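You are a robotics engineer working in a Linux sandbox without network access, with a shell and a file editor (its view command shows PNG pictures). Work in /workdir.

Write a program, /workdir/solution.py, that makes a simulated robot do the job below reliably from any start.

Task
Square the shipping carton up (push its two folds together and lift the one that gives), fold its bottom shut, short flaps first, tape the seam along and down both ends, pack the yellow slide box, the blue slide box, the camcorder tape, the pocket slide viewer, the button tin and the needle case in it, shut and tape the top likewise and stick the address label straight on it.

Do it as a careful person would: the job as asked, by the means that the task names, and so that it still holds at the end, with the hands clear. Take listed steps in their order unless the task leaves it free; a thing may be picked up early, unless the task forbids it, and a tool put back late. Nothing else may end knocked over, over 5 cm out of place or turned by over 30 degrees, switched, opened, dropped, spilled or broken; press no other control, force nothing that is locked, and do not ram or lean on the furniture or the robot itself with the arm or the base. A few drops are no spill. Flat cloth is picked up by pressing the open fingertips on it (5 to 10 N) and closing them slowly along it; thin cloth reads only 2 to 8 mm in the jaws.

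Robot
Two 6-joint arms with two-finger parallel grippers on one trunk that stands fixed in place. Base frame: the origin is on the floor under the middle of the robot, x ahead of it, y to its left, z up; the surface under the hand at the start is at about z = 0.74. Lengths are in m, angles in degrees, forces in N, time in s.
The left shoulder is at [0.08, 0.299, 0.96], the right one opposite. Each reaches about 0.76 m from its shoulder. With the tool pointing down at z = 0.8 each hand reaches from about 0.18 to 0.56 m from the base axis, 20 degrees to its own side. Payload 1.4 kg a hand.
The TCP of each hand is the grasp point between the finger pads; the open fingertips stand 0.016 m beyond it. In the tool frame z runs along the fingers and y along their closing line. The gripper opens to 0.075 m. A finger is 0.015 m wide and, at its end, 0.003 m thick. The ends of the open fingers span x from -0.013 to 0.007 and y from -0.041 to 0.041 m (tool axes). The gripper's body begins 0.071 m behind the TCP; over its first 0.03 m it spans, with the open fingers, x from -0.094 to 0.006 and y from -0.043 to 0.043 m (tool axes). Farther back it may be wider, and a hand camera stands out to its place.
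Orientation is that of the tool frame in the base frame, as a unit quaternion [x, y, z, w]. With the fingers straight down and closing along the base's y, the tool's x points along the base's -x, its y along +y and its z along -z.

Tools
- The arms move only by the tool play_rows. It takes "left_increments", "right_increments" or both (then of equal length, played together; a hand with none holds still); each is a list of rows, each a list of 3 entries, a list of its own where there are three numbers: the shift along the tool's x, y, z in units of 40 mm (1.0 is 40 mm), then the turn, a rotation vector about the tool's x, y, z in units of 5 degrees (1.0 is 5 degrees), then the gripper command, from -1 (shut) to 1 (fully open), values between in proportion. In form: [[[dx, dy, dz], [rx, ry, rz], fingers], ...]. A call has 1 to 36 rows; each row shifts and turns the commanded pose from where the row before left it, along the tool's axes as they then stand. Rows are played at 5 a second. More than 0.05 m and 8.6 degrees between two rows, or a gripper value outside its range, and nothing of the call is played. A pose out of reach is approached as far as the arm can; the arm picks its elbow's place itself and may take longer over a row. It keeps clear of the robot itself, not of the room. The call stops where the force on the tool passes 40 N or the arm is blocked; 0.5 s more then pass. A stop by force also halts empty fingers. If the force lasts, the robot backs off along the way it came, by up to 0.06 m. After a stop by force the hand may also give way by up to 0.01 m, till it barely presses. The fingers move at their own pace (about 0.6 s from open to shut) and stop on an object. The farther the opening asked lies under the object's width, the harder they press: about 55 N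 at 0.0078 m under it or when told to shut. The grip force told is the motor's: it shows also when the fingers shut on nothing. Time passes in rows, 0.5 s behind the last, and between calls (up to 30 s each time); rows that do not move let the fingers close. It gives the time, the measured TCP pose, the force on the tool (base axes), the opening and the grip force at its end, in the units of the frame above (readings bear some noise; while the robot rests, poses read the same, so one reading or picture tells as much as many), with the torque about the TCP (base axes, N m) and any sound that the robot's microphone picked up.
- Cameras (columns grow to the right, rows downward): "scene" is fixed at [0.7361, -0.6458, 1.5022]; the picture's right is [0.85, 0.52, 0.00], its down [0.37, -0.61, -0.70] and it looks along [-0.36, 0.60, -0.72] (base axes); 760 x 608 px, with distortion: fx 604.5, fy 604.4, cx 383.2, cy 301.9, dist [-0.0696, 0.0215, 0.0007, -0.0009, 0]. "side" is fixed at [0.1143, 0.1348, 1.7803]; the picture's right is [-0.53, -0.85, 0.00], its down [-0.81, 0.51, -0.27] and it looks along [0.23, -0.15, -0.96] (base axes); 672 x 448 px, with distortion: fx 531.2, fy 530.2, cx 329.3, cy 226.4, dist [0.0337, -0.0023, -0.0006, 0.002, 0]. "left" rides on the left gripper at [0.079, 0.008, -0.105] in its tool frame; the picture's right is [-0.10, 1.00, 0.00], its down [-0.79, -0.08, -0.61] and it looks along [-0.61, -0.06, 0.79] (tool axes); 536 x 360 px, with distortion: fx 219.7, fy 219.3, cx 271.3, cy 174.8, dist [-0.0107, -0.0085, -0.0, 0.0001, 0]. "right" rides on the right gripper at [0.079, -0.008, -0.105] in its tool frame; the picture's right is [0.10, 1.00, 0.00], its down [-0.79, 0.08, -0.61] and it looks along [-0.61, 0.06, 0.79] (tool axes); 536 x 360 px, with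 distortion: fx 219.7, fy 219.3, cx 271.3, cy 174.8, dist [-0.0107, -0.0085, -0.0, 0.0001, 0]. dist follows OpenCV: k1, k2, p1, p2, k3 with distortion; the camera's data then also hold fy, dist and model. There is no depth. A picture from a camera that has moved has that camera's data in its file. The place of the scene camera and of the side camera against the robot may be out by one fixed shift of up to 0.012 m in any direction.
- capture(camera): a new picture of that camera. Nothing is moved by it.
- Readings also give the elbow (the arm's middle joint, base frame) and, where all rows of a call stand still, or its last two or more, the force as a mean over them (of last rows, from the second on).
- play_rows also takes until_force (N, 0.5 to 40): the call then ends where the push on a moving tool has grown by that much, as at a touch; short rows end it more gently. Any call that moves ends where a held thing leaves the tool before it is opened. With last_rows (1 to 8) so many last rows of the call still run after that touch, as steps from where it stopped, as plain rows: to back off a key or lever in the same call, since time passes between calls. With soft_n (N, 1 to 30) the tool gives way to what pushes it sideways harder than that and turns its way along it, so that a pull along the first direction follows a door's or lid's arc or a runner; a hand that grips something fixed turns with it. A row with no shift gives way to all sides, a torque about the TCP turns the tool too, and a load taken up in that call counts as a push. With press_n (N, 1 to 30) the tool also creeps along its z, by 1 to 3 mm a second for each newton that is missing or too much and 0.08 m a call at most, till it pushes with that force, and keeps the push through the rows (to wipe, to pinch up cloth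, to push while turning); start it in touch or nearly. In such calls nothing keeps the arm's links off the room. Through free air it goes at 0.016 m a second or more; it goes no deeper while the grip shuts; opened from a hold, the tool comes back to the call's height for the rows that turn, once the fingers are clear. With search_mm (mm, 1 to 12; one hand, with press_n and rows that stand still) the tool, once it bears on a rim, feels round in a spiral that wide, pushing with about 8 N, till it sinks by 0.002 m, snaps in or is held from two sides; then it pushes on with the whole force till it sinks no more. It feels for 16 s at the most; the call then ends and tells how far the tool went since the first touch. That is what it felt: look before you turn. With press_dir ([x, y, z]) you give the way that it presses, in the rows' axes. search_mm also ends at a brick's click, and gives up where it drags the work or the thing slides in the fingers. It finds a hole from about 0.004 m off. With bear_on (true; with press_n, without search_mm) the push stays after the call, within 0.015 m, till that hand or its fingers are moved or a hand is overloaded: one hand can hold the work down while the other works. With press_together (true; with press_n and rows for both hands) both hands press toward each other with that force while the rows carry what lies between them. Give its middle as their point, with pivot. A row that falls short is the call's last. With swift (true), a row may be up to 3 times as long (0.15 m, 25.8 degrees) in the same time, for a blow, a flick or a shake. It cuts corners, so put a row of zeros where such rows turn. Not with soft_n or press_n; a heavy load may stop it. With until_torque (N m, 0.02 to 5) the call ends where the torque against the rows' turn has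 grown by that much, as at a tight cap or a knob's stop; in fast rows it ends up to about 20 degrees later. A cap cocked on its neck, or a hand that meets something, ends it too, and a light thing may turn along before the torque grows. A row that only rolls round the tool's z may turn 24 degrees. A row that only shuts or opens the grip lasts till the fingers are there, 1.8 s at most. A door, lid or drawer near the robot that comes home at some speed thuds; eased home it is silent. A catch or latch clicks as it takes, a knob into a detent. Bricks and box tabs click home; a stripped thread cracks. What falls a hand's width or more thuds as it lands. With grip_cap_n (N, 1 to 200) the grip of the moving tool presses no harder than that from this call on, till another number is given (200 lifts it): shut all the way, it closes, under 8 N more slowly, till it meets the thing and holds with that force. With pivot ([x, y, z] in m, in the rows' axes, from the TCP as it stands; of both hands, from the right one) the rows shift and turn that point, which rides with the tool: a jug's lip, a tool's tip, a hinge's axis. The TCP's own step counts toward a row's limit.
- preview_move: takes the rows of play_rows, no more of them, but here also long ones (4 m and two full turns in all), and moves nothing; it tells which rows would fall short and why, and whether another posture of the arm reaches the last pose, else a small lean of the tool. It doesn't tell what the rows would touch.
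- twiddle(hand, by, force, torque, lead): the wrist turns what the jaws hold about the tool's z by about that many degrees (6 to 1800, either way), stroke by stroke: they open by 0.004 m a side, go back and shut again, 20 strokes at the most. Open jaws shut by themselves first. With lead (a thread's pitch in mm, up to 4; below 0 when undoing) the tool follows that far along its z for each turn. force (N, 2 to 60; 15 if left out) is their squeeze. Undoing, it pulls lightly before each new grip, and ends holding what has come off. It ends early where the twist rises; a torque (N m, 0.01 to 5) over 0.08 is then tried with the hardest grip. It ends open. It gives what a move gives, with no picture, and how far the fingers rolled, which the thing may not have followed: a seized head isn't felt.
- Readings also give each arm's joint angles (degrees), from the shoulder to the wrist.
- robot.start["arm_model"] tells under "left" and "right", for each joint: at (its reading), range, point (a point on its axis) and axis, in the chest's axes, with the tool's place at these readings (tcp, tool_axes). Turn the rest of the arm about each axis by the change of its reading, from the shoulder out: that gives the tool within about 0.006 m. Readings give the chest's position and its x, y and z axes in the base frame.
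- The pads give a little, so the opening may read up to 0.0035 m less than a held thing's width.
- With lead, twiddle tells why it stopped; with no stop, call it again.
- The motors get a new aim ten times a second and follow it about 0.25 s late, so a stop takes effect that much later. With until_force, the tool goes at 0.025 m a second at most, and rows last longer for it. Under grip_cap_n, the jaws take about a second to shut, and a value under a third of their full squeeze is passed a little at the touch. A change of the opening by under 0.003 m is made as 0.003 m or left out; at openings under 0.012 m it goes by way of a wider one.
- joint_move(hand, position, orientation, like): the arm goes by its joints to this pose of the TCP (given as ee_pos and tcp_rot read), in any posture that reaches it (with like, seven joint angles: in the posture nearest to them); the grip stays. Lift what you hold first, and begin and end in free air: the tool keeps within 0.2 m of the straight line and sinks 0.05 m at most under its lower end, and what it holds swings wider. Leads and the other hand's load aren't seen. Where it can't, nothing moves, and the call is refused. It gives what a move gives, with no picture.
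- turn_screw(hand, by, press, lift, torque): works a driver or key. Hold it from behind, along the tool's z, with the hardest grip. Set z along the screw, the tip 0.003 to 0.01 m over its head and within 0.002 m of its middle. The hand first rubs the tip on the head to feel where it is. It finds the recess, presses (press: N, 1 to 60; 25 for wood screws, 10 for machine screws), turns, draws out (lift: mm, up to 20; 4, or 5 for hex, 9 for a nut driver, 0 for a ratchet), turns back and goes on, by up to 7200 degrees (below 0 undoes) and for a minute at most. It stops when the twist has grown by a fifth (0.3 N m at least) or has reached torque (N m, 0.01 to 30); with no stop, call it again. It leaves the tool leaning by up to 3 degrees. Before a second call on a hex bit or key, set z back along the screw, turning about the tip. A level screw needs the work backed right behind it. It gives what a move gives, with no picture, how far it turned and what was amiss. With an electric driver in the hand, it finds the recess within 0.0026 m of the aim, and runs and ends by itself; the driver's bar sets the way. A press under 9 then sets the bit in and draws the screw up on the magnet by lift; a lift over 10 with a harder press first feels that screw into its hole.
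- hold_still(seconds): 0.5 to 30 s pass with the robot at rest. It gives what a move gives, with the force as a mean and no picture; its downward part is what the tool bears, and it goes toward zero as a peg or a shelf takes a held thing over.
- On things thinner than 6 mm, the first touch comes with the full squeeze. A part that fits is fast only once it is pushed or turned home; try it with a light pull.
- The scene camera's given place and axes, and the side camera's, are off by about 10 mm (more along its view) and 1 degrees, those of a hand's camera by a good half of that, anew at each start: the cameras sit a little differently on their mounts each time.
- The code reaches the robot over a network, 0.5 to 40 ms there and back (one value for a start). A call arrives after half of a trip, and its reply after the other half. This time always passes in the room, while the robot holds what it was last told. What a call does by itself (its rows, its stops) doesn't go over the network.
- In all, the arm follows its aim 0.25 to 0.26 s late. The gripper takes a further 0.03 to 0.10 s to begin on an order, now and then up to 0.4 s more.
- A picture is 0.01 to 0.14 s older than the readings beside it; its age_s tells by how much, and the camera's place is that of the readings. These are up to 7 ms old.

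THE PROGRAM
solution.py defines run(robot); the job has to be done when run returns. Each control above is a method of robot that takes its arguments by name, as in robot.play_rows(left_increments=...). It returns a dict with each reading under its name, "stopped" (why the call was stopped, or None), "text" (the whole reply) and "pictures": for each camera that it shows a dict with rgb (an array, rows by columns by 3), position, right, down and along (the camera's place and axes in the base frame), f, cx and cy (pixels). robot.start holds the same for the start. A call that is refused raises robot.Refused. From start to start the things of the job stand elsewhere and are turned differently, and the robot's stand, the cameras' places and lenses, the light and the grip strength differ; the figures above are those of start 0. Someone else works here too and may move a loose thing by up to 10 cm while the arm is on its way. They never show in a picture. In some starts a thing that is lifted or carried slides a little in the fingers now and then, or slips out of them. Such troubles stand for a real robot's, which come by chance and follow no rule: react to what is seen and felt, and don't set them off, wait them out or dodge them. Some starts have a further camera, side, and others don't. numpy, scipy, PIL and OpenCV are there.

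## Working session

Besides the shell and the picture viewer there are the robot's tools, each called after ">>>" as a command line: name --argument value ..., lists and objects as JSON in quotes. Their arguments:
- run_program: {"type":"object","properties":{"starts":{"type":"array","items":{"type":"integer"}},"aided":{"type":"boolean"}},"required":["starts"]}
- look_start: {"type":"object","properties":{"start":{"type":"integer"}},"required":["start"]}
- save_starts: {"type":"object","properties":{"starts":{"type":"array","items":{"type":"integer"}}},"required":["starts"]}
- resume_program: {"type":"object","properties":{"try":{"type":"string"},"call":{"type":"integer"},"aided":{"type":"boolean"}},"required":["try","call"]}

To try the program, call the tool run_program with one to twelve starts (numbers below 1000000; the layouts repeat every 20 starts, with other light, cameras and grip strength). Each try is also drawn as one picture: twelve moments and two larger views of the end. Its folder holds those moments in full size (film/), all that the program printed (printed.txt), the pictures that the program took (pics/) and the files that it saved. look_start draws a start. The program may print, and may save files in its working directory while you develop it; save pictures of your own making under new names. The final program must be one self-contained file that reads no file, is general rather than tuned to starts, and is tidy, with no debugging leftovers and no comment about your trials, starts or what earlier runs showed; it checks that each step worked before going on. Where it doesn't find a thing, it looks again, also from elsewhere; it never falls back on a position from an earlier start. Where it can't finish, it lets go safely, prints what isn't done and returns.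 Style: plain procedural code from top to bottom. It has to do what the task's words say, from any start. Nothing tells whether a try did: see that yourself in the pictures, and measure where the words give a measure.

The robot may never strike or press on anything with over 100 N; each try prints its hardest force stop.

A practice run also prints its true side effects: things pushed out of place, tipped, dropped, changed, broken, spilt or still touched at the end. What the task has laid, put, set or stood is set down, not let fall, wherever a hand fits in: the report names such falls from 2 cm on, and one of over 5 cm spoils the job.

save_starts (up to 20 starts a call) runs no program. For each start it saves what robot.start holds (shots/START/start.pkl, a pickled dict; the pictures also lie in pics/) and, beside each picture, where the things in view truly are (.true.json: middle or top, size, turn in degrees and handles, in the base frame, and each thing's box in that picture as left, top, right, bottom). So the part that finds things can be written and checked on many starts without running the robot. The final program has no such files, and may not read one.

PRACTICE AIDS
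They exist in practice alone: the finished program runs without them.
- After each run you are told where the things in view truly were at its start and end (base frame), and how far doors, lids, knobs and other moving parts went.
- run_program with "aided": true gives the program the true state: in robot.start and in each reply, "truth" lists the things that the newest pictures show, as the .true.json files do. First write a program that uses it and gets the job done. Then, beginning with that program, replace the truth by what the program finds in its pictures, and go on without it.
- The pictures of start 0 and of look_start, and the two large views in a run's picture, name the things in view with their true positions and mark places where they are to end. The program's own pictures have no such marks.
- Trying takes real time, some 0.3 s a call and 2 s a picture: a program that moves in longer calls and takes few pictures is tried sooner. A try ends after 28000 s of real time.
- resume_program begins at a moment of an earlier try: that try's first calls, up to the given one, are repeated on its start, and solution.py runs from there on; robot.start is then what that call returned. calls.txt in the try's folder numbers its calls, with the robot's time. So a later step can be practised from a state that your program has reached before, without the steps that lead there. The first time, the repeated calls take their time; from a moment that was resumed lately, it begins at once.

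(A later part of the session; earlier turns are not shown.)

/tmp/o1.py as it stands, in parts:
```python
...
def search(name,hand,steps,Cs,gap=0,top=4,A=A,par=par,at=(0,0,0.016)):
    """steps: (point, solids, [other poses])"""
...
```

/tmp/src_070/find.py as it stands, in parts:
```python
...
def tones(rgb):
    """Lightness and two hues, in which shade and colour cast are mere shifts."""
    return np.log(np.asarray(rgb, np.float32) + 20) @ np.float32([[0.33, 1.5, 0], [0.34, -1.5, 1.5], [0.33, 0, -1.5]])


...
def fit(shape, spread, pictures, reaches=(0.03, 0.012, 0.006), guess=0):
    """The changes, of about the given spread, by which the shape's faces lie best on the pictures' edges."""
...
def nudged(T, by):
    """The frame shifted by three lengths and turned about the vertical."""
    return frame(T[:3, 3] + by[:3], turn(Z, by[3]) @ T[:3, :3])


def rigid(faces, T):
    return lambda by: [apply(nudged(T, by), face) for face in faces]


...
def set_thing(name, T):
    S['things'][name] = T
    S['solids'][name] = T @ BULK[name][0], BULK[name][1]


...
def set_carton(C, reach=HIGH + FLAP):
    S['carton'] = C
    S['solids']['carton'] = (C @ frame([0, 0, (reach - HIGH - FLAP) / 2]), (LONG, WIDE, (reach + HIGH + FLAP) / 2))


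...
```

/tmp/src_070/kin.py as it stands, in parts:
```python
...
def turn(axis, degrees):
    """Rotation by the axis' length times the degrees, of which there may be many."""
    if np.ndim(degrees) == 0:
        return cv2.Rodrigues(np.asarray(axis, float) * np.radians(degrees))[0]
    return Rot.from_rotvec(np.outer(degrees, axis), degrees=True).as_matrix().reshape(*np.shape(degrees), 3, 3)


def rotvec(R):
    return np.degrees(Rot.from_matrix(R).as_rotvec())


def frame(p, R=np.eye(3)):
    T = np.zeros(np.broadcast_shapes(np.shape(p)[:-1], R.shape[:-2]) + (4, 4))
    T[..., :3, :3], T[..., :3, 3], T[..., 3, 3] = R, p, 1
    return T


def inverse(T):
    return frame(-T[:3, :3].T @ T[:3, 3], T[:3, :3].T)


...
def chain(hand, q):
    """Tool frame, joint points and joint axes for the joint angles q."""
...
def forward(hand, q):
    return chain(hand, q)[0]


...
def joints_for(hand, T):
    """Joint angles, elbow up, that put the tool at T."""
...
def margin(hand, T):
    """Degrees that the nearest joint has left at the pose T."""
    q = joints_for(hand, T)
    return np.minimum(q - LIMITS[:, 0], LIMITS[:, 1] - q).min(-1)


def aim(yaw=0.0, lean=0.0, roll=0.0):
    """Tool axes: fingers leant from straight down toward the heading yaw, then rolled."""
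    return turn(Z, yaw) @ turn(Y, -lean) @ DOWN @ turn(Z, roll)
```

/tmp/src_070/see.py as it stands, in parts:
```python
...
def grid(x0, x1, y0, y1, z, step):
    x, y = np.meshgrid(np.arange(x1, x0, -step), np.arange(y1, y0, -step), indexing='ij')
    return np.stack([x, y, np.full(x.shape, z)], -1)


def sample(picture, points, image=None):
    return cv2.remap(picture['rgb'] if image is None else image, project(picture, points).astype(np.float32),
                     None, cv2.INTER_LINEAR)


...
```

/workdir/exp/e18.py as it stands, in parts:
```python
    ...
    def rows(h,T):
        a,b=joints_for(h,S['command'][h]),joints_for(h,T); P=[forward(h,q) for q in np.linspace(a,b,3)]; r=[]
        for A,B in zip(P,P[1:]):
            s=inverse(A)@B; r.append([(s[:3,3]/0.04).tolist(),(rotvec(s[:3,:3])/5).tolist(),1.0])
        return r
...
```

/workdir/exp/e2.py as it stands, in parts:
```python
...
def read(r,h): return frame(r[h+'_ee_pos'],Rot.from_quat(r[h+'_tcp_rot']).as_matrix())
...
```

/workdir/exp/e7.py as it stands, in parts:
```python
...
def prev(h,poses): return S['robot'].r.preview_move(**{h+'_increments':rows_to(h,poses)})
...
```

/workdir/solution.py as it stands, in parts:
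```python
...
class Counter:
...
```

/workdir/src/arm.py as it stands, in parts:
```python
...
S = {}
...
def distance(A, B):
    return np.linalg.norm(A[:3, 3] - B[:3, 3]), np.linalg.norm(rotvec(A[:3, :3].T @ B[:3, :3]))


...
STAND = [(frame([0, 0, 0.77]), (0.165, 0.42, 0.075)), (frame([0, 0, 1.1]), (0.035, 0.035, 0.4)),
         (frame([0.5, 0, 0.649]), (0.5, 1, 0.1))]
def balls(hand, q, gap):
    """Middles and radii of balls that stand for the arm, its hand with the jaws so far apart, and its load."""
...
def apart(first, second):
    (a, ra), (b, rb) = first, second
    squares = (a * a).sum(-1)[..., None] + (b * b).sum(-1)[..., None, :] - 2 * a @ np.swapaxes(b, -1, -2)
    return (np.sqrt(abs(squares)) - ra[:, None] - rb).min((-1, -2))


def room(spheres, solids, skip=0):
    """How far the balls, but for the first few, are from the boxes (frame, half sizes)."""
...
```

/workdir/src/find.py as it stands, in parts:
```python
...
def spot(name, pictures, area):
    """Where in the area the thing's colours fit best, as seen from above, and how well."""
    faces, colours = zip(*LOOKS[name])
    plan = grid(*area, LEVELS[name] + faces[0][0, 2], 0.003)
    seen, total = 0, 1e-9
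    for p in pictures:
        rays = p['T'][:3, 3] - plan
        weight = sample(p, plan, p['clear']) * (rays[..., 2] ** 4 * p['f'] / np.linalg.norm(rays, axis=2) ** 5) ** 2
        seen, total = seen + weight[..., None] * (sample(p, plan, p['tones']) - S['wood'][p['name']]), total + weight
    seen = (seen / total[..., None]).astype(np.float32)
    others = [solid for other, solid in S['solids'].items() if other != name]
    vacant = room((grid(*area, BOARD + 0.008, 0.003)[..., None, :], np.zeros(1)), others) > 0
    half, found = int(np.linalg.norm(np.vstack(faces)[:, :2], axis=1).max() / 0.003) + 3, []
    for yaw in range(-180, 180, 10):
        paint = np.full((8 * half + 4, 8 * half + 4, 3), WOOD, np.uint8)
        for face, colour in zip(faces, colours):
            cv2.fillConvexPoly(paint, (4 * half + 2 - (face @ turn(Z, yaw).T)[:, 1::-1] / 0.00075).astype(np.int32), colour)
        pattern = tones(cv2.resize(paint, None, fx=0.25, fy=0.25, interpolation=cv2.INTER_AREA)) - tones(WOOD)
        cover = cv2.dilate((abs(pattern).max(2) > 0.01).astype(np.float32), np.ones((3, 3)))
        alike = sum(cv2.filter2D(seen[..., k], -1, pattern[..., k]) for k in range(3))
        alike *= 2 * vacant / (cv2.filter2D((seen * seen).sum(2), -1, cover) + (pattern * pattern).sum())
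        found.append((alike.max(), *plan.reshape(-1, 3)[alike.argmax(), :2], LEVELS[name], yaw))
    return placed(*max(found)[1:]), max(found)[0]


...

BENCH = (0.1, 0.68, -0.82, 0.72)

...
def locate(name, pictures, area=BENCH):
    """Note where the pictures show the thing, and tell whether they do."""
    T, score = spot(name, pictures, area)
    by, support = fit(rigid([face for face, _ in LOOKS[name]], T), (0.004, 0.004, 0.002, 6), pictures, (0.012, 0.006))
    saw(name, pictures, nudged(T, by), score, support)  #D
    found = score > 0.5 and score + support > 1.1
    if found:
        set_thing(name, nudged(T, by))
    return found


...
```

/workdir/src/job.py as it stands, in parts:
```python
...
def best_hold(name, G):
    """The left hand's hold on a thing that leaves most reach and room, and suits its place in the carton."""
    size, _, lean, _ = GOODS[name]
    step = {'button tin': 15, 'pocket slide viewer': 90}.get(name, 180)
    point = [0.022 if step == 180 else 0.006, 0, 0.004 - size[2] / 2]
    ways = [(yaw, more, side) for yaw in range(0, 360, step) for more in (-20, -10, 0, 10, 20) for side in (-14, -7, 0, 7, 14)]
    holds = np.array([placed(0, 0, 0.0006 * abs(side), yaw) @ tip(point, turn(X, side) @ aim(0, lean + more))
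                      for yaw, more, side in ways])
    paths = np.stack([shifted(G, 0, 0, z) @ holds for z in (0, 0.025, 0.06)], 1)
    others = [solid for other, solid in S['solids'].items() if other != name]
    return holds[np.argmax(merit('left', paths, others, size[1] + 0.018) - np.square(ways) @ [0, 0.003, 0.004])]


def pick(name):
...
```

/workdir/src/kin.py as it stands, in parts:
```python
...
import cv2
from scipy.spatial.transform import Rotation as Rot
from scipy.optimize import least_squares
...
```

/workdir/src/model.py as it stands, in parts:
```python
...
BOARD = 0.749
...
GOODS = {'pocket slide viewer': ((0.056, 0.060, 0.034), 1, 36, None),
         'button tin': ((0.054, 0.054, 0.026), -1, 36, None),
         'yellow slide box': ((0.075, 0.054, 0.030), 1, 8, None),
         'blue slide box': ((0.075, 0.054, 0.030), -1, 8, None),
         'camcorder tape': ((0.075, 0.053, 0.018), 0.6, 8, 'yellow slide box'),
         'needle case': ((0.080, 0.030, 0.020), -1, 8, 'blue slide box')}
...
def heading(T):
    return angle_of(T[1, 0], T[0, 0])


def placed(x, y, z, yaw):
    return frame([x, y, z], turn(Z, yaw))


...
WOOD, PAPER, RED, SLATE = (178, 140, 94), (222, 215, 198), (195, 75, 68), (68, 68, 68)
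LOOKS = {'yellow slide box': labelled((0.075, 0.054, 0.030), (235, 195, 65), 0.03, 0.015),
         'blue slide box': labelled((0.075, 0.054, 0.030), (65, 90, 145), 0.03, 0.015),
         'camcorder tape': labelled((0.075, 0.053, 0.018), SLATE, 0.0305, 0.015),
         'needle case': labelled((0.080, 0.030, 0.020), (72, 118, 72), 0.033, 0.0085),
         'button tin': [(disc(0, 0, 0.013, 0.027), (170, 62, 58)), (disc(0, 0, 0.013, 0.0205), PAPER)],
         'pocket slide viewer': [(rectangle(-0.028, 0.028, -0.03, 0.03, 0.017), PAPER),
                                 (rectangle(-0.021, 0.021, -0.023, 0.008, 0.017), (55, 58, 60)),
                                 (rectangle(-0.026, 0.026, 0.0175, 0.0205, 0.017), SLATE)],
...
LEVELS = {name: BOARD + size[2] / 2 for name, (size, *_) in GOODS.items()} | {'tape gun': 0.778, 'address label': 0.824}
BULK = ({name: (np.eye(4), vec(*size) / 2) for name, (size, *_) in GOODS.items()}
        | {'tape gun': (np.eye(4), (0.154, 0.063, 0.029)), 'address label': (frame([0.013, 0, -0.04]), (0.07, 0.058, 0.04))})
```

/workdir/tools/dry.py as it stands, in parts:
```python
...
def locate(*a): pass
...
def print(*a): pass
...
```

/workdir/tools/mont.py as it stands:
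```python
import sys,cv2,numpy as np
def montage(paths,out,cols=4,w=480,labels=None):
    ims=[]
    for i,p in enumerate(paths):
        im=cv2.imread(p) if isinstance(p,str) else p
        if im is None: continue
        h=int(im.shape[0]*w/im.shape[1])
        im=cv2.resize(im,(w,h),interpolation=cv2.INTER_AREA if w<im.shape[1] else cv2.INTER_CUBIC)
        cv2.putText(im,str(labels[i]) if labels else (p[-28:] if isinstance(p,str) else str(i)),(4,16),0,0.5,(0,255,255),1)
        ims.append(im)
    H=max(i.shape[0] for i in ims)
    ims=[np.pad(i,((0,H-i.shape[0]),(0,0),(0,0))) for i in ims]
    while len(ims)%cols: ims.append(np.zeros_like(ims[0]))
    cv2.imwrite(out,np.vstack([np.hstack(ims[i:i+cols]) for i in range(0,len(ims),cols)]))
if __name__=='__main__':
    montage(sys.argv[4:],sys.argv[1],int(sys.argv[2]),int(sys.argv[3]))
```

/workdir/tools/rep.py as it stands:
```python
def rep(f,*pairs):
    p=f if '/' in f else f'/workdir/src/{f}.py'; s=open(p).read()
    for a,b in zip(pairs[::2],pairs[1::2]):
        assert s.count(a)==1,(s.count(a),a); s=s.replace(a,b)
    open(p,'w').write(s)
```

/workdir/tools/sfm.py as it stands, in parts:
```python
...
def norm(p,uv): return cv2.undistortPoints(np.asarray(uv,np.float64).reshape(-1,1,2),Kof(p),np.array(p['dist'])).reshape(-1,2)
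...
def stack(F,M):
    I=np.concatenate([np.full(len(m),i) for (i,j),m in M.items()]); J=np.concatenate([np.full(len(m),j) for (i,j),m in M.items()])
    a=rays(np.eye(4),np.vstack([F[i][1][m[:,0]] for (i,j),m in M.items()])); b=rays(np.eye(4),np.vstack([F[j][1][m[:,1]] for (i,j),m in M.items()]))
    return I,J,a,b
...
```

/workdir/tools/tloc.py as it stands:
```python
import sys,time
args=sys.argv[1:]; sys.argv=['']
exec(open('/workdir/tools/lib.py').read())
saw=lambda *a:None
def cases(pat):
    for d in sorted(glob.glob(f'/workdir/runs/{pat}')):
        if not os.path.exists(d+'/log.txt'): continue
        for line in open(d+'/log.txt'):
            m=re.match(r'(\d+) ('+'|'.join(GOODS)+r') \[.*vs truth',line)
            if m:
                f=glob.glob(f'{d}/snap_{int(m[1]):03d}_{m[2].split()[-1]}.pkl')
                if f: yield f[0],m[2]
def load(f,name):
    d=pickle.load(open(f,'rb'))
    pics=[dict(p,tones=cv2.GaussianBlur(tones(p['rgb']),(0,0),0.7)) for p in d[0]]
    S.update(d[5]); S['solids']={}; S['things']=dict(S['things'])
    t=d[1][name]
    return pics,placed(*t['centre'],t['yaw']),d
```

```bash
cd /workdir && cat > /tmp/t1.py <<'E'
exec(open('/workdir/tools/tloc.py').read())
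def spot(name, pictures, area, RING):
    faces, colours = zip(*LOOKS[name])
    plan = grid(*area, LEVELS[name] + faces[0][0, 2], 0.003)
    seen, total = 0, 1e-9
    for p in pictures:
        rays = p['T'][:3, 3] - plan
        weight = sample(p, plan, p['clear']) * (rays[..., 2] ** 4 * p['f'] / np.linalg.norm(rays, axis=2) ** 5) ** 2
        seen, total = seen + weight[..., None] * (sample(p, plan, p['tones']) - S['wood'][p['name']]), total + weight
    seen = (seen / total[..., None]).astype(np.float32)
    half, found = int(np.linalg.norm(np.vstack(faces)[:, :2], axis=1).max() / 0.003) + 5, []
    for yaw in range(-180, 180, 10):
        paint = np.full((8 * half + 4, 8 * half + 4, 3), WOOD, np.uint8)
        for face, colour in zip(faces, colours):
            cv2.fillConvexPoly(paint, (4 * half + 2 - (face @ turn(Z, yaw).T)[:, 1::-1] / 0.00075).astype(np.int32), colour)
        pattern = tones(cv2.resize(paint, None, fx=0.25, fy=0.25, interpolation=cv2.INTER_AREA)) - tones(WOOD)
        cover = cv2.dilate((abs(pattern).max(2) > 0.01).astype(np.float32), np.ones((RING, RING)))
        alike = sum(cv2.filter2D(seen[..., k], -1, pattern[..., k]) for k in range(3))
        found.append(alike * 2 / (cv2.filter2D((seen * seen).sum(2), -1, cover) + (pattern * pattern).sum()))
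    found=np.array(found)
    from scipy.ndimage import maximum_filter
    peaks=np.argwhere((found==maximum_filter(found,(7,15,15),mode='wrap'))&(found>0.4))
    peaks=peaks[np.argsort(-found[tuple(peaks.T)])[:60]]
    return [(placed(*plan[i,j,:2],LEVELS[name],10*k-180),found[k,i,j]) for k,i,j in peaks]
for f,name in cases('071*'):
    if 'viewer' not in name: continue
    pics,T,d=load(f,name)
    out=[]
    for RING in (3,7):
        R=[]
        for rank,(G,score) in enumerate(spot(name,pics,(0.15,0.6,-0.1,0.65),RING)):
            by,sup=fit(rigid([face for face, _ in LOOKS[name]], G), (0.004, 0.004, 0.002, 6), pics, (0.012, 0.006))
            R.append((score+sup,score,sup,rank,distance(nudged(G,by),T)[0]<0.04,(heading(G)-heading(T)+180)%360-180))
        g=max([r for r in R if r[4]],default=(0,)*6); b=max([r for r in R if not r[4]],default=(0,)*6)
        out.append((g,b))
    if out[0][0][0]<out[0][1][0]+0.3: print(f[23:-11],*['| %.2f %.2f #%d y%d / %.2f %.2f'%(g[1],g[2],g[3],g[5],b[1],b[2]) for g,b in out],flush=True)
E
timeout 570 python3 /tmp/t1.py
```

```text
1105/snap_001 | 0.59 0.76 #14 y1 / 0.72 0.48 | 0.56 0.76 #11 y1 / 0.64 0.48
1105/snap_009 | 0.64 0.70 #2 y1 / 0.66 0.54 | 0.58 0.70 #7 y1 / 0.60 0.53
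1105/snap_023 | 0.56 0.73 #19 y1 / 0.72 0.50 | 0.53 0.73 #20 y1 / 0.64 0.50
1105/snap_065 | 0.61 0.73 #2 y1 / 0.65 0.52 | 0.57 0.73 #4 y1 / 0.64 0.51
1105/snap_079 | 0.90 0.56 #0 y1 / 0.67 0.58 | 0.84 0.56 #0 y1 / 0.66 0.53
1201/snap_001 | 0.66 0.73 #1 y0 / 0.68 0.44 | 0.63 0.73 #0 y0 / 0.60 0.56
1201/snap_015 | 0.64 0.75 #4 y0 / 0.61 0.51 | 0.62 0.75 #0 y0 / 0.58 0.61
1409/snap_001 | 0.80 0.73 #0 y1 / 0.69 0.57 | 0.76 0.73 #0 y1 / 0.61 0.57
1409/snap_011 | 0.78 0.76 #0 y1 / 0.68 0.58 | 0.75 0.76 #0 y1 / 0.61 0.58
1409/snap_019 | 0.78 0.75 #0 y1 / 0.68 0.58 | 0.76 0.75 #0 y1 / 0.61 0.58
1409/snap_033 | 0.75 0.75 #0 y1 / 0.69 0.52 | 0.73 0.75 #0 y1 / 0.62 0.52
1511/snap_001 | 0.66 0.73 #3 y0 / 0.68 0.61 | 0.63 0.71 #0 y0 / 0.61 0.57
1511/snap_009 | 0.67 0.73 #0 y0 / 0.62 0.56 | 0.64 0.73 #0 y0 / 0.57 0.57
1511/snap_017 | 0.64 0.73 #0 y0 / 0.63 0.60 | 0.62 0.73 #0 y0 / 0.57 0.60
1511/snap_031 | 0.64 0.71 #0 y0 / 0.63 0.60 | 0.61 0.71 #0 y0 / 0.57 0.60
1511/snap_095 | 0.65 0.71 #0 y0 / 0.63 0.63 | 0.63 0.71 #0 y0 / 0.57 0.63
1615/snap_009 | 0.52 0.74 #35 y0 / 0.60 0.65 | 0.49 0.74 #29 y0 / 0.58 0.64
1615/snap_017 | 0.64 0.49 #3 y10 / 0.60 0.65 | 0.58 0.49 #4 y10 / 0.58 0.62
1615/snap_031 | 0.63 0.43 #2 y10 / 0.59 0.61 | 0.57 0.44 #0 y10 / 0.56 0.57
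1615/snap_075 | 0.64 0.43 #5 y10 / 0.55 0.70 | 0.46 0.55 #47 y-80 / 0.58 0.58
1716/snap_001 | 0.58 0.69 #12 y0 / 0.69 0.42 | 0.56 0.69 #3 y0 / 0.57 0.59
1716/snap_009 | 0.61 0.70 #5 y0 / 0.59 0.51 | 0.59 0.70 #2 y0 / 0.57 0.55
1716/snap_017 | 0.60 0.72 #7 y0 / 0.69 0.42 | 0.58 0.72 #5 y0 / 0.57 0.58
1716/snap_031 | 0.59 0.71 #7 y0 / 0.66 0.46 | 0.57 0.72 #1 y0 / 0.56 0.52
1716/snap_073 | 0.60 0.72 #8 y0 / 0.69 0.42 | 0.58 0.72 #3 y0 / 0.58 0.57
1716/snap_087 | 0.91 0.55 #0 y0 / 0.73 0.45 | 0.89 0.55 #0 y0 / 0.69 0.45
1716/snap_091 | 0.91 0.58 #0 y0 / 0.69 0.51 | 0.89 0.58 #0 y0 / 0.61 0.51
1716/snap_092 | 0.60 0.70 #10 y0 / 0.60 0.56 | 0.58 0.70 #2 y0 / 0.57 0.49
1819/snap_001 | 0.75 0.79 #0 y6 / 0.75 0.55 | 0.72 0.79 #0 y-4 / 0.66 0.56
308/snap_001 | 0.71 0.76 #0 y1 / 0.68 0.49 | 0.67 0.76 #0 y1 / 0.59 0.58
308/snap_079 | 0.73 0.73 #0 y1 / 0.70 0.48 | 0.68 0.73 #0 y1 / 0.56 0.59
412/snap_023 | 0.74 0.71 #0 y1 / 0.64 0.52 | 0.72 0.73 #0 y1 / 0.50 0.57
513/snap_001 | 0.82 0.69 #0 y5 / 0.70 0.60 | 0.76 0.69 #0 y5 / 0.65 0.52
513/snap_009 | 0.83 0.68 #0 y5 / 0.70 0.61 | 0.77 0.68 #0 y5 / 0.65 0.56
513/snap_017 | 0.82 0.66 #0 y5 / 0.68 0.55 | 0.75 0.66 #0 y5 / 0.62 0.50
513/snap_031 | 0.84 0.68 #0 y5 / 0.67 0.58 | 0.78 0.69 #0 y5 / 0.62 0.57
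513/snap_073 | 0.83 0.68 #0 y5 / 0.69 0.65 | 0.76 0.68 #0 y5 / 0.63 0.55
513/snap_087 | 0.80 0.56 #0 y5 / 0.67 0.49 | 0.73 0.56 #0 y5 / 0.49 0.57
720/snap_103 | 0.91 0.69 #0 y-1 / 0.69 0.63 | 0.85 0.69 #0 y-1 / 0.63 0.63
```

```bash
cd /workdir && python3 - <<'E'
exec(open('tools/rep.py').read())
rep('find','''    """Where in the area the thing's colours fit best, as seen from above, and how well."""
''','''    """The places in the area where the thing's colours fit best, as seen from above, and how well."""
''','''    others = [solid for other, solid in S['solids'].items() if other != name]
    vacant = room((grid(*area, BOARD + 0.008, 0.003)[..., None, :], np.zeros(1)), others) > 0
    half, found = int(np.linalg.norm(np.vstack(faces)[:, :2], axis=1).max() / 0.003) + 3, []
''','''    others = STAND[:1] + [solid for other, solid in S['solids'].items() if other != name]
    vacant = room((grid(*area, BOARD + 0.008, 0.003)[..., None, :], np.zeros(1)), others) > min(0.018, BULK[name][1][1] / 2)
    half, found = int(np.linalg.norm(np.vstack(faces)[:, :2], axis=1).max() / 0.003) + 5, []
''','np.float32), np.ones((3, 3)))','np.float32), np.ones((RING, RING)))',
'''        alike *= 2 * vacant / (cv2.filter2D((seen * seen).sum(2), -1, cover) + (pattern * pattern).sum())
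        found.append((alike.max(), *plan.reshape(-1, 3)[alike.argmax(), :2], LEVELS[name], yaw))
    return placed(*max(found)[1:]), max(found)[0]
''','''        found.append(2 * vacant * alike / (cv2.filter2D((seen * seen).sum(2), -1, cover) + (pattern * pattern).sum()))
    found = np.array(found) * (found == maximum_filter(found, (3, 9, 9), mode='wrap'))
    best = np.unravel_index(np.argpartition(-found, 40, None)[:40], found.shape)
    return [(placed(*plan[i, j, :2], LEVELS[name], 10 * k - 180), found[k, i, j]) for k, i, j in zip(*best)]
''')
rep('kin','from scipy.spatial','from scipy.ndimage import maximum_filter\nfrom scipy.spatial')
E
cat > /tmp/t1.py <<'E'
exec(open('/workdir/tools/tloc.py').read())
V=[(3,55),(7,55),(7,100),(9,100),(9,140)]; A=[[] for _ in V]
for f,name in list(cases('071*'))[int(args[0])::2]:
    if 'viewer' not in name: continue
    pics,T,d=load(f,name)
    for n,G in list(S['things'].items()): set_thing(n,G)
    st=pickle.load(open(os.path.dirname(f)+'/ck_cal.pkl','rb'))[0]; S['solids']['wall']=st['solids']['wall']
    if S['carton'] is not None: set_carton(S['carton'])
    for a,(RING,c) in zip(A,V):
        LOOKS[name][1]=LOOKS[name][1][0],(c,c+3,c+5)
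        R=[]
        for rank,(G,score) in enumerate(spot(name,pics,(0.1,0.68,-0.1,0.7))):
            by,sup=fit(rigid([face for face, _ in LOOKS[name]], G), (0.004, 0.004, 0.002, 6), pics, (0.012, 0.006))
            R.append((score+sup,score,sup,rank,distance(nudged(G,by),T)[0]<0.04,*G[:2,3]))
        g=max([r for r in R if r[4]],default=(0,)*7); b=max([r for r in R if not r[4]],default=(0,)*7)
        a.append((g,b))
for v,a in zip(V,A):
    a=np.array(a); print(v,'true',np.sort(a[:,0,0])[:4],'false',np.sort(a[:,1,0])[-4:],'gap',np.sort(a[:,0,0]-a[:,1,0])[:5], a[a[:,1,0].argmax(),1,[1,2,5,6]])
E
export OMP_NUM_THREADS=1 OPENBLAS_NUM_THREADS=1; (timeout 570 python3 /tmp/t1.py 0 > /tmp/o0 & timeout 570 python3 /tmp/t1.py 1 > /tmp/o1; wait); cat /tmp/o0 /tmp/o1
```

```text
(3, 55) true [1.084 1.285 1.292 1.293] false [1.163 1.17  1.211 1.245] gap [0.084 0.158 0.182 0.241 0.252] [0.612 0.633 0.29  0.205]
(7, 55) true [1.026 1.263 1.276 1.284] false [1.116 1.118 1.15  1.175] gap [0.071 0.199 0.221 0.246 0.278] [0.542 0.633 0.29  0.205]
(7, 100) true [0.    0.    0.    1.313] false [1.027 1.046 1.086 1.093] gap [-0.938 -0.869 -0.841  0.314  0.352] [0.551 0.542 0.476 0.127]
(9, 100) true [0.    0.    0.    1.261] false [0.996 1.009 1.033 1.067] gap [-0.91  -0.84  -0.811  0.328  0.354] [0.537 0.531 0.479 0.136]
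(9, 140) true [0. 0. 0. 0.] false [1.096 1.097 1.113 1.134] gap [-1.078 -1.064 -1.061 -1.059 -1.055] [ 0.694  0.44   0.641 -0.053]
(3, 55) true [0.    0.    1.074 1.076] false [1.221 1.226 1.235 1.248] gap [-1.083 -0.897  0.056  0.127  0.132] [0.659 0.589 0.413 0.517]
(7, 55) true [0.    1.015 1.016 1.245] false [1.131 1.142 1.16  1.166] gap [-0.864  0.122  0.124  0.178  0.204] [0.604 0.562 0.542 0.145]
(7, 100) true [1.257 1.259 1.317 1.323] false [0.96  0.981 1.105 1.21 ] gap [0.05  0.292 0.367 0.391 0.397] [0.618 0.592 0.455 0.097]
(9, 100) true [1.216 1.229 1.283 1.294] false [0.941 0.967 1.037 1.189] gap [0.039 0.339 0.378 0.385 0.395] [0.595 0.594 0.452 0.061]
(9, 140) true [0. 0. 0. 0.] false [1.123 1.129 1.143 1.26 ] gap [-1.26  -1.123 -1.054 -1.052 -1.039] [0.679 0.581 0.455 0.055]
```

```bash
cd /workdir && sed -i 's/^V=.*; A=/V=[(7,80),(7,100)]; A=/; s/^        a.append((g,b))/        a.append((g,b))\n        if g[0]-b[0]<0.25: print(f[23:],c,np.round(g,2),np.round(b,2),T[:2,3])/' /tmp/t1.py; export OMP_NUM_THREADS=1 OPENBLAS_NUM_THREADS=1; (timeout 570 python3 /tmp/t1.py 0 > /tmp/o0 & timeout 570 python3 /tmp/t1.py 1 > /tmp/o1; wait); cat /tmp/o0 /tmp/o1
```

```text
1201/snap_095_viewer.pkl 80 [0 0 0 0 0 0 0] [0.87 0.61 0.26 8.   0.   0.66 0.51] [0.198 0.245]
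1201/snap_095_viewer.pkl 100 [0 0 0 0 0 0 0] [0.94 0.68 0.26 8.   0.   0.66 0.51] [0.198 0.245]
1307/snap_087_viewer.pkl 100 [0 0 0 0 0 0 0] [0.84 0.65 0.19 9.   0.   0.12 0.51] [0.263 0.388]
1819/snap_018_viewer.pkl 100 [0 0 0 0 0 0 0] [0.87 0.7  0.17 2.   0.   0.25 0.49] [0.251 0.18 ]
(7, 80) true [0.    1.336 1.354 1.366] false [1.034 1.043 1.055 1.086] gap [-0.867  0.333  0.344  0.373  0.387] [0.661 0.426 0.455 0.418]
(7, 100) true [0.    0.    0.    1.313] false [1.027 1.046 1.086 1.093] gap [-0.938 -0.869 -0.841  0.314  0.352] [0.551 0.542 0.476 0.127]
1105/snap_079_viewer.pkl 80 [1.36 0.83 0.53 0.   1.   0.23 0.36] [ 1.12  0.57  0.55 39.    0.    0.41  0.52] [0.241 0.368]
513/snap_087_viewer.pkl 80 [1.29 0.72 0.57 0.   1.   0.24 0.39] [ 1.14  0.58  0.56 23.    0.    0.45  0.1 ] [0.246 0.382]
513/snap_087_viewer.pkl 100 [1.26 0.69 0.57 0.   1.   0.24 0.39] [ 1.21  0.62  0.59 26.    0.    0.45  0.1 ] [0.246 0.382]
(7, 80) true [1.287 1.331 1.337 1.338] false [1.064 1.105 1.119 1.142] gap [0.144 0.24  0.334 0.335 0.409] [0.581 0.562 0.455 0.1  ]
(7, 100) true [1.257 1.259 1.317 1.323] false [0.96  0.981 1.105 1.21 ] gap [0.05  0.292 0.367 0.391 0.397] [0.618 0.592 0.455 0.097]
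```

```bash
cd /workdir && python3 - <<'E'
exec(open('tools/rep.py').read())
rep('find','others = STAND[:1] + [solid','others = [solid',
'''        alike = sum(cv2.filter2D(seen[..., k], -1, pattern[..., k]) for k in range(3))
        found.append(2 * vacant * alike / (cv2.filter2D((seen * seen).sum(2), -1, cover) + (pattern * pattern).sum()))
''','''        pattern = (pattern - ZM * pattern[cover > 0].mean(0)) * cover[..., None]
        alike = sum(cv2.filter2D(seen[..., k], -1, pattern[..., k]) for k in range(3))
        spread = cv2.filter2D((seen * seen).sum(2), -1, cover) - (2 * ZM - ZM * ZM) * np.square(cv2.filter2D(seen, -1, cover)).sum(2) / cover.sum()
        found.append(2 * vacant * alike / (spread + (pattern * pattern).sum()))
''')
E
cat > /tmp/t1.py <<'E'
exec(open('/workdir/tools/tloc.py').read())
V=[(7,80,.5),(7,80,1),(9,100,.6)]; A={}
for f,name in list(cases('071*'))[int(args[0])::2]:
    pics,T,d=load(f,name)
    for n,G in list(S['things'].items()):
        if n not in d[1] or np.linalg.norm(G[:3,3]-d[1][n]['centre'])<0.04: set_thing(n,G)
    st=pickle.load(open(os.path.dirname(f)+'/ck_cal.pkl','rb'))[0]; S['solids']['wall']=st['solids']['wall']
    if S['carton'] is not None: set_carton(S['carton'])
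    for v in V:
        RING,c,ZM=v
        if 'viewer' in name: LOOKS[name][1]=LOOKS[name][1][0],(c,c+3,c+5)
        R=[]
        for rank,(G,score) in enumerate(sorted(spot(name,pics,(0.1,0.68,-0.1,0.7)),key=lambda r:-r[1])):
            by,sup=fit(rigid([face for face, _ in LOOKS[name]], G), (0.004, 0.004, 0.002, 6), pics, (0.012, 0.006))
            R.append((score+sup,score,sup,rank,distance(nudged(G,by),T)[0]<0.04,*G[:2,3]))
        g=max([r for r in R if r[4]],default=(0,)*7); b=max([r for r in R if not r[4]],default=(0,)*7)
        A.setdefault((v,'viewer' in name),[]).append((g,b))
for v,a in sorted(A.items()):
    a=np.array(a); print(v,'true',np.sort(a[:,0,0])[:3],a[:,0,1].min().round(2),a[:,0,3].max(),'false',np.sort(a[:,1,0])[-3:],'gap',np.sort(a[:,0,0]-a[:,1,0])[:3], a[a[:,1,0].argmax(),1,[1,2,5,6]])
E
export OMP_NUM_THREADS=1 OPENBLAS_NUM_THREADS=1; (timeout 570 python3 /tmp/t1.py 0 > /tmp/o0 & timeout 570 python3 /tmp/t1.py 1 > /tmp/o1; wait); cat /tmp/o0 /tmp/o1
```

```text
((7, 80, 0.5), False) true [1.363 1.453 1.468] 0.63 6.0 false [0.943 0.957 0.965] gap [0.504 0.506 0.647] [0.486 0.479 0.254 0.178]
((7, 80, 0.5), True) true [1.304 1.313 1.42 ] 0.58 30.0 false [1.032 1.05  1.164] gap [0.356 0.399 0.405] [0.725 0.439 0.455 0.418]
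((7, 80, 1), False) true [1.302 1.31  1.429] 0.58 7.0 false [0.81  0.817 0.83 ] gap [0.492 0.545 0.723] [0.293 0.537 0.647 0.076]
((7, 80, 1), True) true [1.065 1.159 1.163] 0.33 19.0 false [0.973 1.015 1.031] gap [0.244 0.31  0.338] [0.481 0.55  0.674 0.454]
((9, 100, 0.6), False) true [1.319 1.434 1.439] 0.59 6.0 false [0.883 0.914 0.914] gap [0.489 0.527 0.722] [0.465 0.449 0.251 0.178]
((9, 100, 0.6), True) true [0.    1.352 1.359] 0.0 27.0 false [1.06  1.077 1.089] gap [-0.894  0.352  0.376] [ 0.628  0.461  0.68  -0.086]
((7, 80, 0.5), False) true [1.446 1.461 1.475] 0.63 8.0 false [0.939 0.956 0.961] gap [0.685 0.724 0.724] [0.615 0.346 0.239 0.304]
((7, 80, 0.5), True) true [0.    1.081 1.339] 0.0 28.0 false [1.149 1.158 1.192] gap [-0.901  0.197  0.233] [0.645 0.546 0.413 0.517]
((7, 80, 1), False) true [1.371 1.428 1.432] 0.6 8.0 false [0.79  0.79  0.857] gap [0.626 0.675 0.708] [0.379 0.477 0.572 0.037]
((7, 80, 1), True) true [1.06  1.06  1.129] 0.33 8.0 false [1.003 1.014 1.078] gap [0.151 0.186 0.265] [0.486 0.592 0.41  0.517]
((9, 100, 0.6), False) true [1.404 1.415 1.453] 0.57 8.0 false [0.909 0.968 0.977] gap [0.558 0.622 0.736] [0.466 0.512 0.251 0.178]
((9, 100, 0.6), True) true [1.278 1.315 1.344] 0.62 8.0 false [1.085 1.137 1.187] gap [0.091 0.336 0.364] [0.608 0.578 0.461 0.034]
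```

```bash
cd /workdir && python3 - <<'E'
exec(open('tools/rep.py').read())
rep('find','''        pattern = (pattern - ZM * pattern[cover > 0].mean(0)) * cover[..., None]
        alike = sum(cv2.filter2D(seen[..., k], -1, pattern[..., k]) for k in range(3))
        spread = cv2.filter2D((seen * seen).sum(2), -1, cover) - (2 * ZM - ZM * ZM) * np.square(cv2.filter2D(seen, -1, cover)).sum(2) / cover.sum()
        found.append(2 * vacant * alike / (spread + (pattern * pattern).sum()))
''','''        alike = sum(cv2.filter2D(seen[..., k], -1, pattern[..., k]) for k in range(3))
        found.append(2 * vacant * alike / (cv2.filter2D((seen * seen).sum(2), -1, cover) + (pattern * pattern).sum()))
''','(RING, RING)','(7, 7)','np.argpartition(-found, 40, None)[:40]','np.argsort(-found, None)[:150]',
'''    T, score = spot(name, pictures, area)
    by, support = fit(rigid([face for face, _ in LOOKS[name]], T), (0.004, 0.004, 0.002, 6), pictures, (0.012, 0.006))
    saw(name, pictures, nudged(T, by), score, support)  #D
    found = score > 0.5 and score + support > 1.1
    if found:
        set_thing(name, nudged(T, by))
    return found
''','''    best, place = 0, None
    for T, score in spot(name, pictures, area):
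        by, support = fit(rigid([face for face, _ in LOOKS[name]], T), (0.004, 0.004, 0.002, 6), pictures, (0.012, 0.006))
        if score + support > best:
            best, place = score + support, nudged(T, by)
            told = score, support  #D
        if best > min(score + 0.85, 1.45) or score < 0.45:
            break
    saw(name, pictures, place, *told)  #D
    if best > 1.2:
        set_thing(name, place)
    return best > 1.2
''','BENCH = (0.1, 0.68, -0.82, 0.72)','BENCH = (0.1, 0.66, -0.82, 0.72)')
rep('model','(55, 58, 60)','(80, 83, 85)')
E
cat > /tmp/t2.py <<'E'
exec(open('/workdir/tools/tloc.py').read().replace("join(GOODS)","join(LOOKS)").replace("t=d[1][name]","t=d[1][{'tape gun':'red tape gun'}.get(name,name)]").replace(r"\[.*vs truth",r"\[.*\[[\d.]+ +[\d.]+ *\] vs truth"))
A={}
def saw(n,p,G,*s): LAST[:]=[G,s]
LAST=[]
for f,name in (list(cases('071*'))+list(cases('070*')))[int(args[0])::2]:
    pics,T,d=load(f,name)
    for n,G in list(S['things'].items()):
        if n not in d[1] or np.linalg.norm(G[:3,3]-d[1][n]['centre'])<0.04: set_thing(n,G)
    st=pickle.load(open(os.path.dirname(f)+'/ck_cal.pkl','rb'))[0]; S['solids']['wall']=st['solids']['wall']
    if S['carton'] is not None: set_carton(S['carton'])
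    x,y=S['things'].get(name,T)[:2,3] if name not in GOODS else T[:2,3]
    t=time.time(); ok=locate(name,pics,(x-.22,x+.22,y-.22,y+.22)); t=time.time()-t
    A.setdefault((name,bool(distance(LAST[0],T)[0]<0.045)),[]).append((sum(LAST[1]),t))
for v,a in sorted(A.items()):
    a=np.array(a); print(v,len(a),np.sort(a[:,0])[:3],np.sort(a[:,0])[-3:],'t',a[:,1].mean().round(1),a[:,1].max().round(1))
E
export OMP_NUM_THREADS=1 OPENBLAS_NUM_THREADS=1; (timeout 570 python3 /tmp/t2.py 0 > /tmp/o0 & timeout 570 python3 /tmp/t2.py 1 > /tmp/o1; wait); sort /tmp/o0 /tmp/o1
```

```text
('address label', False) 4 [0.951 0.999 1.005] [0.999 1.005 1.069] t 0.6 0.7
('address label', False) 4 [0.97  0.993 1.001] [0.993 1.001 1.058] t 0.6 0.8
('address label', True) 4 [1.48  1.523 1.551] [1.523 1.551 1.601] t 0.3 0.3
('address label', True) 5 [1.452 1.465 1.529] [1.529 1.586 1.597] t 0.3 0.3
('blue slide box', True) 8 [1.553 1.572 1.598] [1.679 1.725 1.733] t 0.2 0.3
('blue slide box', True) 9 [1.399 1.474 1.526] [1.681 1.69  1.76 ] t 0.2 0.3
('button tin', True) 7 [1.339 1.352 1.352] [1.422 1.455 1.47 ] t 0.4 0.5
('button tin', True) 8 [1.395 1.42  1.429] [1.455 1.469 1.481] t 0.3 0.5
('camcorder tape', True) 11 [1.341 1.363 1.454] [1.628 1.649 1.71 ] t 0.2 0.3
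('camcorder tape', True) 14 [1.457 1.524 1.564] [1.676 1.685 1.688] t 0.2 0.3
('needle case', True) 5 [1.51  1.565 1.604] [1.604 1.651 1.658] t 0.2 0.2
('needle case', True) 6 [1.528 1.566 1.601] [1.638 1.643 1.703] t 0.2 0.2
('pocket slide viewer', True) 40 [1.254 1.324 1.361] [1.577 1.614 1.646] t 0.4 1.0
('pocket slide viewer', True) 40 [1.286 1.318 1.319] [1.619 1.619 1.681] t 0.3 1.0
('tape gun', True) 47 [1.369 1.396 1.404] [1.587 1.602 1.609] t 0.4 0.4
('tape gun', True) 48 [1.377 1.434 1.438] [1.595 1.597 1.626] t 0.4 0.5
('yellow slide box', True) 11 [1.44  1.47  1.481] [1.629 1.676 1.689] t 0.2 0.3
('yellow slide box', True) 12 [1.459 1.491 1.57 ] [1.657 1.695 1.698] t 0.2 0.3
```

```bash
cd /workdir && python3 - <<'E'
exec(open('tools/rep.py').read())
rep('find','''    best, place = 0, None
    for T, score in spot(name, pictures, area):
        by, support = fit(rigid([face for face, _ in LOOKS[name]], T), (0.004, 0.004, 0.002, 6), pictures, (0.012, 0.006))
        if score + support > best:
            best, place = score + support, nudged(T, by)
''','''    best, place, last = 0, None, S['things'].get(name, np.eye(4))
    for T, score in spot(name, pictures, area):
        by, support = fit(rigid([face for face, _ in LOOKS[name]], T), (0.004, 0.004, 0.002, 6), pictures, (0.012, 0.006))
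        worth = score + support + 0.12 * (name in GOODS and distance(T, last)[0] < 0.025)
        if worth > best:
            best, place = worth, nudged(T, by)
''','if best > min(score + 0.85, 1.45) or score < 0.45:','if score < max(0.45, best - 0.85):')
E
cp solution.py /tmp/solution_071.py; (cat src/kin.py; cat <<'E'

import pickle
def run(robot):
    rng=np.random.default_rng(1); out=[]
    r=robot.joint_move(hand='left',position=[0.38,0.3,0.98],orientation=Rot.from_matrix(aim(0,20)).as_quat().tolist())
    A0=frame(r['left_ee_pos'],Rot.from_quat(r['left_tcp_rot']).as_matrix()); a=joints_for('left',A0)
    while len(out)<700:
        T=frame([rng.uniform(.17,.34),rng.uniform(.08,.6),rng.uniform(.765,.83)],turn(Z,rng.uniform(-130,130))@turn(X,rng.uniform(-14,14))@aim(0,rng.uniform(-25,56)))
        if margin('left',T)<2: continue
        b=joints_for('left',T); Q=np.linspace(a,b,25); P=[forward('left',q) for q in Q]; rows=[]
        for A,B in zip(P,P[1:]):
            by=inverse(A)@B; rows.append([(by[:3,3]/.04).tolist(),(rotvec(by[:3,:3])/5).tolist(),1.0])
        try: t=robot.preview_move(left_increments=rows)['text']
        except robot.Refused as e: t='REFUSED '+str(e)
        out.append((Q,t))
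    pickle.dump(out,open('prev.pkl','wb'))
E
) > solution.py
```

```text
(no output)
```

>>> run_program --starts '[0]' --aided true

```text
start 0: the program ran to its end; ended at 14 s after 701 calls; force stops 0; side effects: none; picture: runs/072_start0/film.png
truly, at the start (base frame, m): shipping carton middle [0.31, 0.005, 0.751], turned -90.0 degrees; yellow slide box middle [0.485, 0.156, 0.764], turned 136.0 degrees; shipping carton inside top [0.268, 0.005, 0.827], turned -90.0 degrees; blue slide box middle [0.543, 0.26, 0.761], turned -159.0 degrees; camcorder tape middle [0.376, 0.163, 0.758], turned -99.0 degrees; pocket slide viewer middle [0.294, 0.358, 0.766], turned 151.0 degrees; button tin middle [0.283, 0.17, 0.762], turned 133.0 degrees; needle case middle [0.335, 0.275, 0.759], turned 0.0 degrees; address label middle [0.415, -0.495, 0.824], turned -90.0 degrees; shipping carton back bottom flap middle [0.224, -0.145, 0.76], turned to 0.0 degrees (shut 90.0, open 0.0); shipping carton back wall middle [0.31, -0.145, 0.76], turned to 178.0 degrees (shut 90.0, open 0.0); shipping carton right bottom flap middle [0.227, -0.18, 0.753], turned to -0.0 degrees (shut 90.0, open 0.0); shipping carton right wall middle [0.31, -0.18, 0.753], turned to 2.0 degrees (shut 90.0, open 0.0); packing board middle [0.34, -0.1, 0.744], turned -90.0 degrees; shipping carton front bottom flap middle [0.224, 0.005, 0.751], turned to 0.0 degrees (shut 90.0, open 0.0); shipping carton left bottom flap middle [0.228, 0.04, 0.757], turned to 0.0 degrees (shut 90.0, open 0.0)
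truly, at the end (base frame, m): shipping carton middle [0.31, 0.005, 0.751], turned -90.0 degrees; yellow slide box middle [0.485, 0.156, 0.764], turned 136.0 degrees; shipping carton inside top [0.268, 0.005, 0.827], turned -90.0 degrees; blue slide box middle [0.543, 0.26, 0.761], turned -159.0 degrees; camcorder tape middle [0.376, 0.163, 0.758], turned -99.0 degrees; pocket slide viewer middle [0.294, 0.358, 0.766], turned 151.0 degrees; button tin middle [0.283, 0.17, 0.762], turned 133.0 degrees; needle case middle [0.335, 0.275, 0.759], turned 0.0 degrees; address label middle [0.415, -0.495, 0.824], turned -90.0 degrees; shipping carton back bottom flap middle [0.224, -0.145, 0.76], turned to 0.0 degrees (shut 90.0, open 0.0); shipping carton back wall middle [0.31, -0.145, 0.76], turned to 178.0 degrees (shut 90.0, open 0.0); shipping carton right bottom flap middle [0.227, -0.18, 0.753], turned to -0.0 degrees (shut 90.0, open 0.0); shipping carton right wall middle [0.31, -0.18, 0.753], turned to 2.0 degrees (shut 90.0, open 0.0); packing board middle [0.34, -0.1, 0.744], turned -90.0 degrees; shipping carton front bottom flap middle [0.224, 0.005, 0.751], turned to 0.0 degrees (shut 90.0, open 0.0); shipping carton left bottom flap middle [0.228, 0.04, 0.757], turned to 0.0 degrees (shut 90.0, open 0.0)
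truly, parts that move: shipping carton back bottom flap turns from 90 (shut) to 0 (open) degrees: 0 at the start, 0 to 0 on the way, 0 at the end; shipping carton back wall turns from 90 (shut) to 0 (open) degrees: 178 at the start, 178 to 178 on the way, 178 at the end; shipping carton right bottom flap turns from 90 (shut) to 0 (open) degrees: -0 at the start, -0 to -0 on the way, -0 at the end; shipping carton right wall turns from 90 (shut) to 0 (open) degrees: 2 at the start, 2 to 2 on the way, 2 at the end; shipping carton front bottom flap turns from 90 (shut) to 0 (open) degrees: 0 at the start, 0 to 0 on the way, 0 at the end; shipping carton left bottom flap turns from 90 (shut) to 0 (open) degrees: 0 at the start, 0 to 0 on the way, 0 at the end
```

```bash
cd /workdir && cp /tmp/solution_071.py solution.py; python3 - <<'E'
import pickle,re,collections
out=pickle.load(open('runs/072_start0/prev.pkl','rb'))
c=collections.Counter(re.sub(r'[\d.]+','N',t)[:230] for _,t in out)
for k,v in c.most_common(6): print(v,k)
print([t for _,t in out if 'body' in t][0])
E
```

```text
514 every row is in reach
28 left hand would fall short: row N, N, N (row N: the arm would meet the robot's body; short by N m and N degrees; no clear posture reaches the last pose from here)
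21 left hand would fall short: row N (row N: the arm would meet the robot's body; short by N m and N degrees; no clear posture reaches the last pose from here; it does with the tool turned by [-N, N, -N] degrees about the base axes)
18 left hand would fall short: row N, N, N, N (row N: the arm would meet the robot's body; short by N m and N degrees; no clear posture reaches the last pose from here)
15 left hand would fall short: row N, N (row N: the arm would meet the robot's body; short by N m and N degrees; no clear posture reaches the last pose from here; it does with the tool turned by [-N, N, -N] degrees about the base axe
13 left hand would fall short: row N, N, N, N, N (row N: the arm would meet the robot's body; short by N m and N degrees; no clear posture reaches the last pose from here)
left hand would fall short: row 24 (row 24: the arm would meet the robot's body; short by 0.008 m and 1.0 degrees; no clear posture reaches the last pose from here; it does with the tool turned by [-9.0, 10.0, -6.0] degrees about the base axes)
```

```bash
cd /workdir && cat > /tmp/t3.py <<'E'
import sys; sys.argv=['']
exec(open('/workdir/tools/lib.py').read())
import matplotlib; matplotlib.use('Agg'); import matplotlib.pyplot as plt
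E
cat > /tmp/t3.py <<'E'
import sys; sys.argv=['']
exec(open('/workdir/tools/lib.py').read())
out=pickle.load(open('runs/072_start0/prev.pkl','rb')); good=[];bad=[]
for Q,t in out:
    m=re.search(r'\(row (\d+): the arm would meet',t)
    if m: k=int(m[1]); bad.append(Q[k]); good.append(Q[k-1])
    elif 'every' in t: good.append(Q[-1])
    else: print(t[:150])
def feats(Q):
    B=balls('left',Q,0.075); T,P,A=chain('left',Q)
    hand=(np.concatenate([B[0][:,:25],B[0][:,-3:],B[0][:,30:32]],1),np.r_[B[1][:25],B[1][-3:],B[1][30:32]])
    up=(np.stack([*np.linspace(P[:,1],P[:,2],9)[:5]],1),np.zeros(5))
    col=(np.tile([[.06,.3,z] for z in np.linspace(.85,.96,6)],(len(Q),1,1)),np.zeros(6))
    tool=(B[0][:,:25],B[1][:25]); fore=(B[0][:,25:31],np.zeros(6))
    return np.c_[room(B,STAND[:1]),apart(hand,up),apart(hand,col),apart(tool,fore)]
G,B=feats(np.array(good)),feats(np.array(bad))
print(len(G),len(B)); print('good mins',[np.sort(G[:,k])[[0,2,5,20]] for k in range(4)])
for lim in (0,0.005,0.01,0.015,0.02): print(lim,(B[:,0]>lim).sum(),(G[:,0]<lim).sum())
k=B[:,0]>0.008
for b,q in sorted(zip(B[k].tolist(),np.array(bad)[k].tolist()),key=lambda x:-x[0][1])[:25]: print(np.array(b),np.round(q))
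E
python3 /tmp/t3.py
```

```text
700 186
good mins [array([-0.001, -0.   ,  0.   ,  0.002]), array([0.038, 0.044, 0.058, 0.068]), array([0.048, 0.054, 0.059, 0.071]), array([0.085, 0.087, 0.091, 0.099])]
0 75 4
0.005 42 56
0.01 28 138
0.015 20 203
0.02 13 231
[0.061 0.209 0.254 0.097] [ -47.   32.   14.   63.   21. -115.]
[0.042 0.196 0.231 0.103] [-51.  27.  21.  55.   7.  47.]
[0.047 0.193 0.258 0.109] [-54.  32.  22.  43.  17.  67.]
[0.027 0.186 0.216 0.106] [-51.  38.  17.  50.   1.  23.]
[0.014 0.181 0.23  0.11 ] [-55.  27.  28.  42.   4.  44.]
[0.022 0.173 0.205 0.108] [-56.  19.  32.  45.  11.  39.]
[0.091 0.167 0.224 0.1  ] [-44.  34.   7.  60.   8. -10.]
[0.027 0.161 0.183 0.11 ] [-53.  16.  31.  42.   3.  22.]
[0.033 0.155 0.187 0.106] [-53.  26.  24.  49.  14.   9.]
[0.056 0.143 0.176 0.105] [-48.  19.  23.  52.   7.  -3.]
[0.011 0.131 0.162 0.114] [ 58.  14.  50.  30. -18.  84.]
[0.016 0.123 0.143 0.113] [ 62.  -1.  54.  35.   6. -67.]
[0.017 0.117 0.167 0.119] [ 56.   7.  57.  21.  -5. 115.]
[0.01  0.114 0.115 0.11 ] [ 31.   4.  58.  39. -20. -79.]
[0.009 0.106 0.14  0.115] [ 29.  -3.  61.  28.  20. -96.]
[0.011 0.102 0.15  0.123] [ 52.  -1.  62.  -6. -14.  15.]
[0.009 0.097 0.14  0.118] [ 52.  -9.  64.  24.  -7. 111.]
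[0.012 0.088 0.079 0.12 ] [32. -1. 67. 17. -3. 26.]
[0.016 0.083 0.085 0.119] [-34. -12.  69.  18.  11. -38.]
[0.008 0.081 0.066 0.118] [ 53.   7.  60.  20. -12.   1.]
[0.009 0.08  0.064 0.122] [ 46. -12.  70.   9.  -5.  -2.]
[0.009 0.079 0.124 0.124] [51. -4. 70. -7. -5. 30.]
[0.015 0.079 0.074 0.119] [ 27. -15.  70.  17. -11.  25.]
[0.008 0.075 0.051 0.119] [  2. -11.  71.  16.  13. -25.]
[0.011 0.072 0.062 0.122] [ 29. -16.  73.   8.   8.   8.]
```

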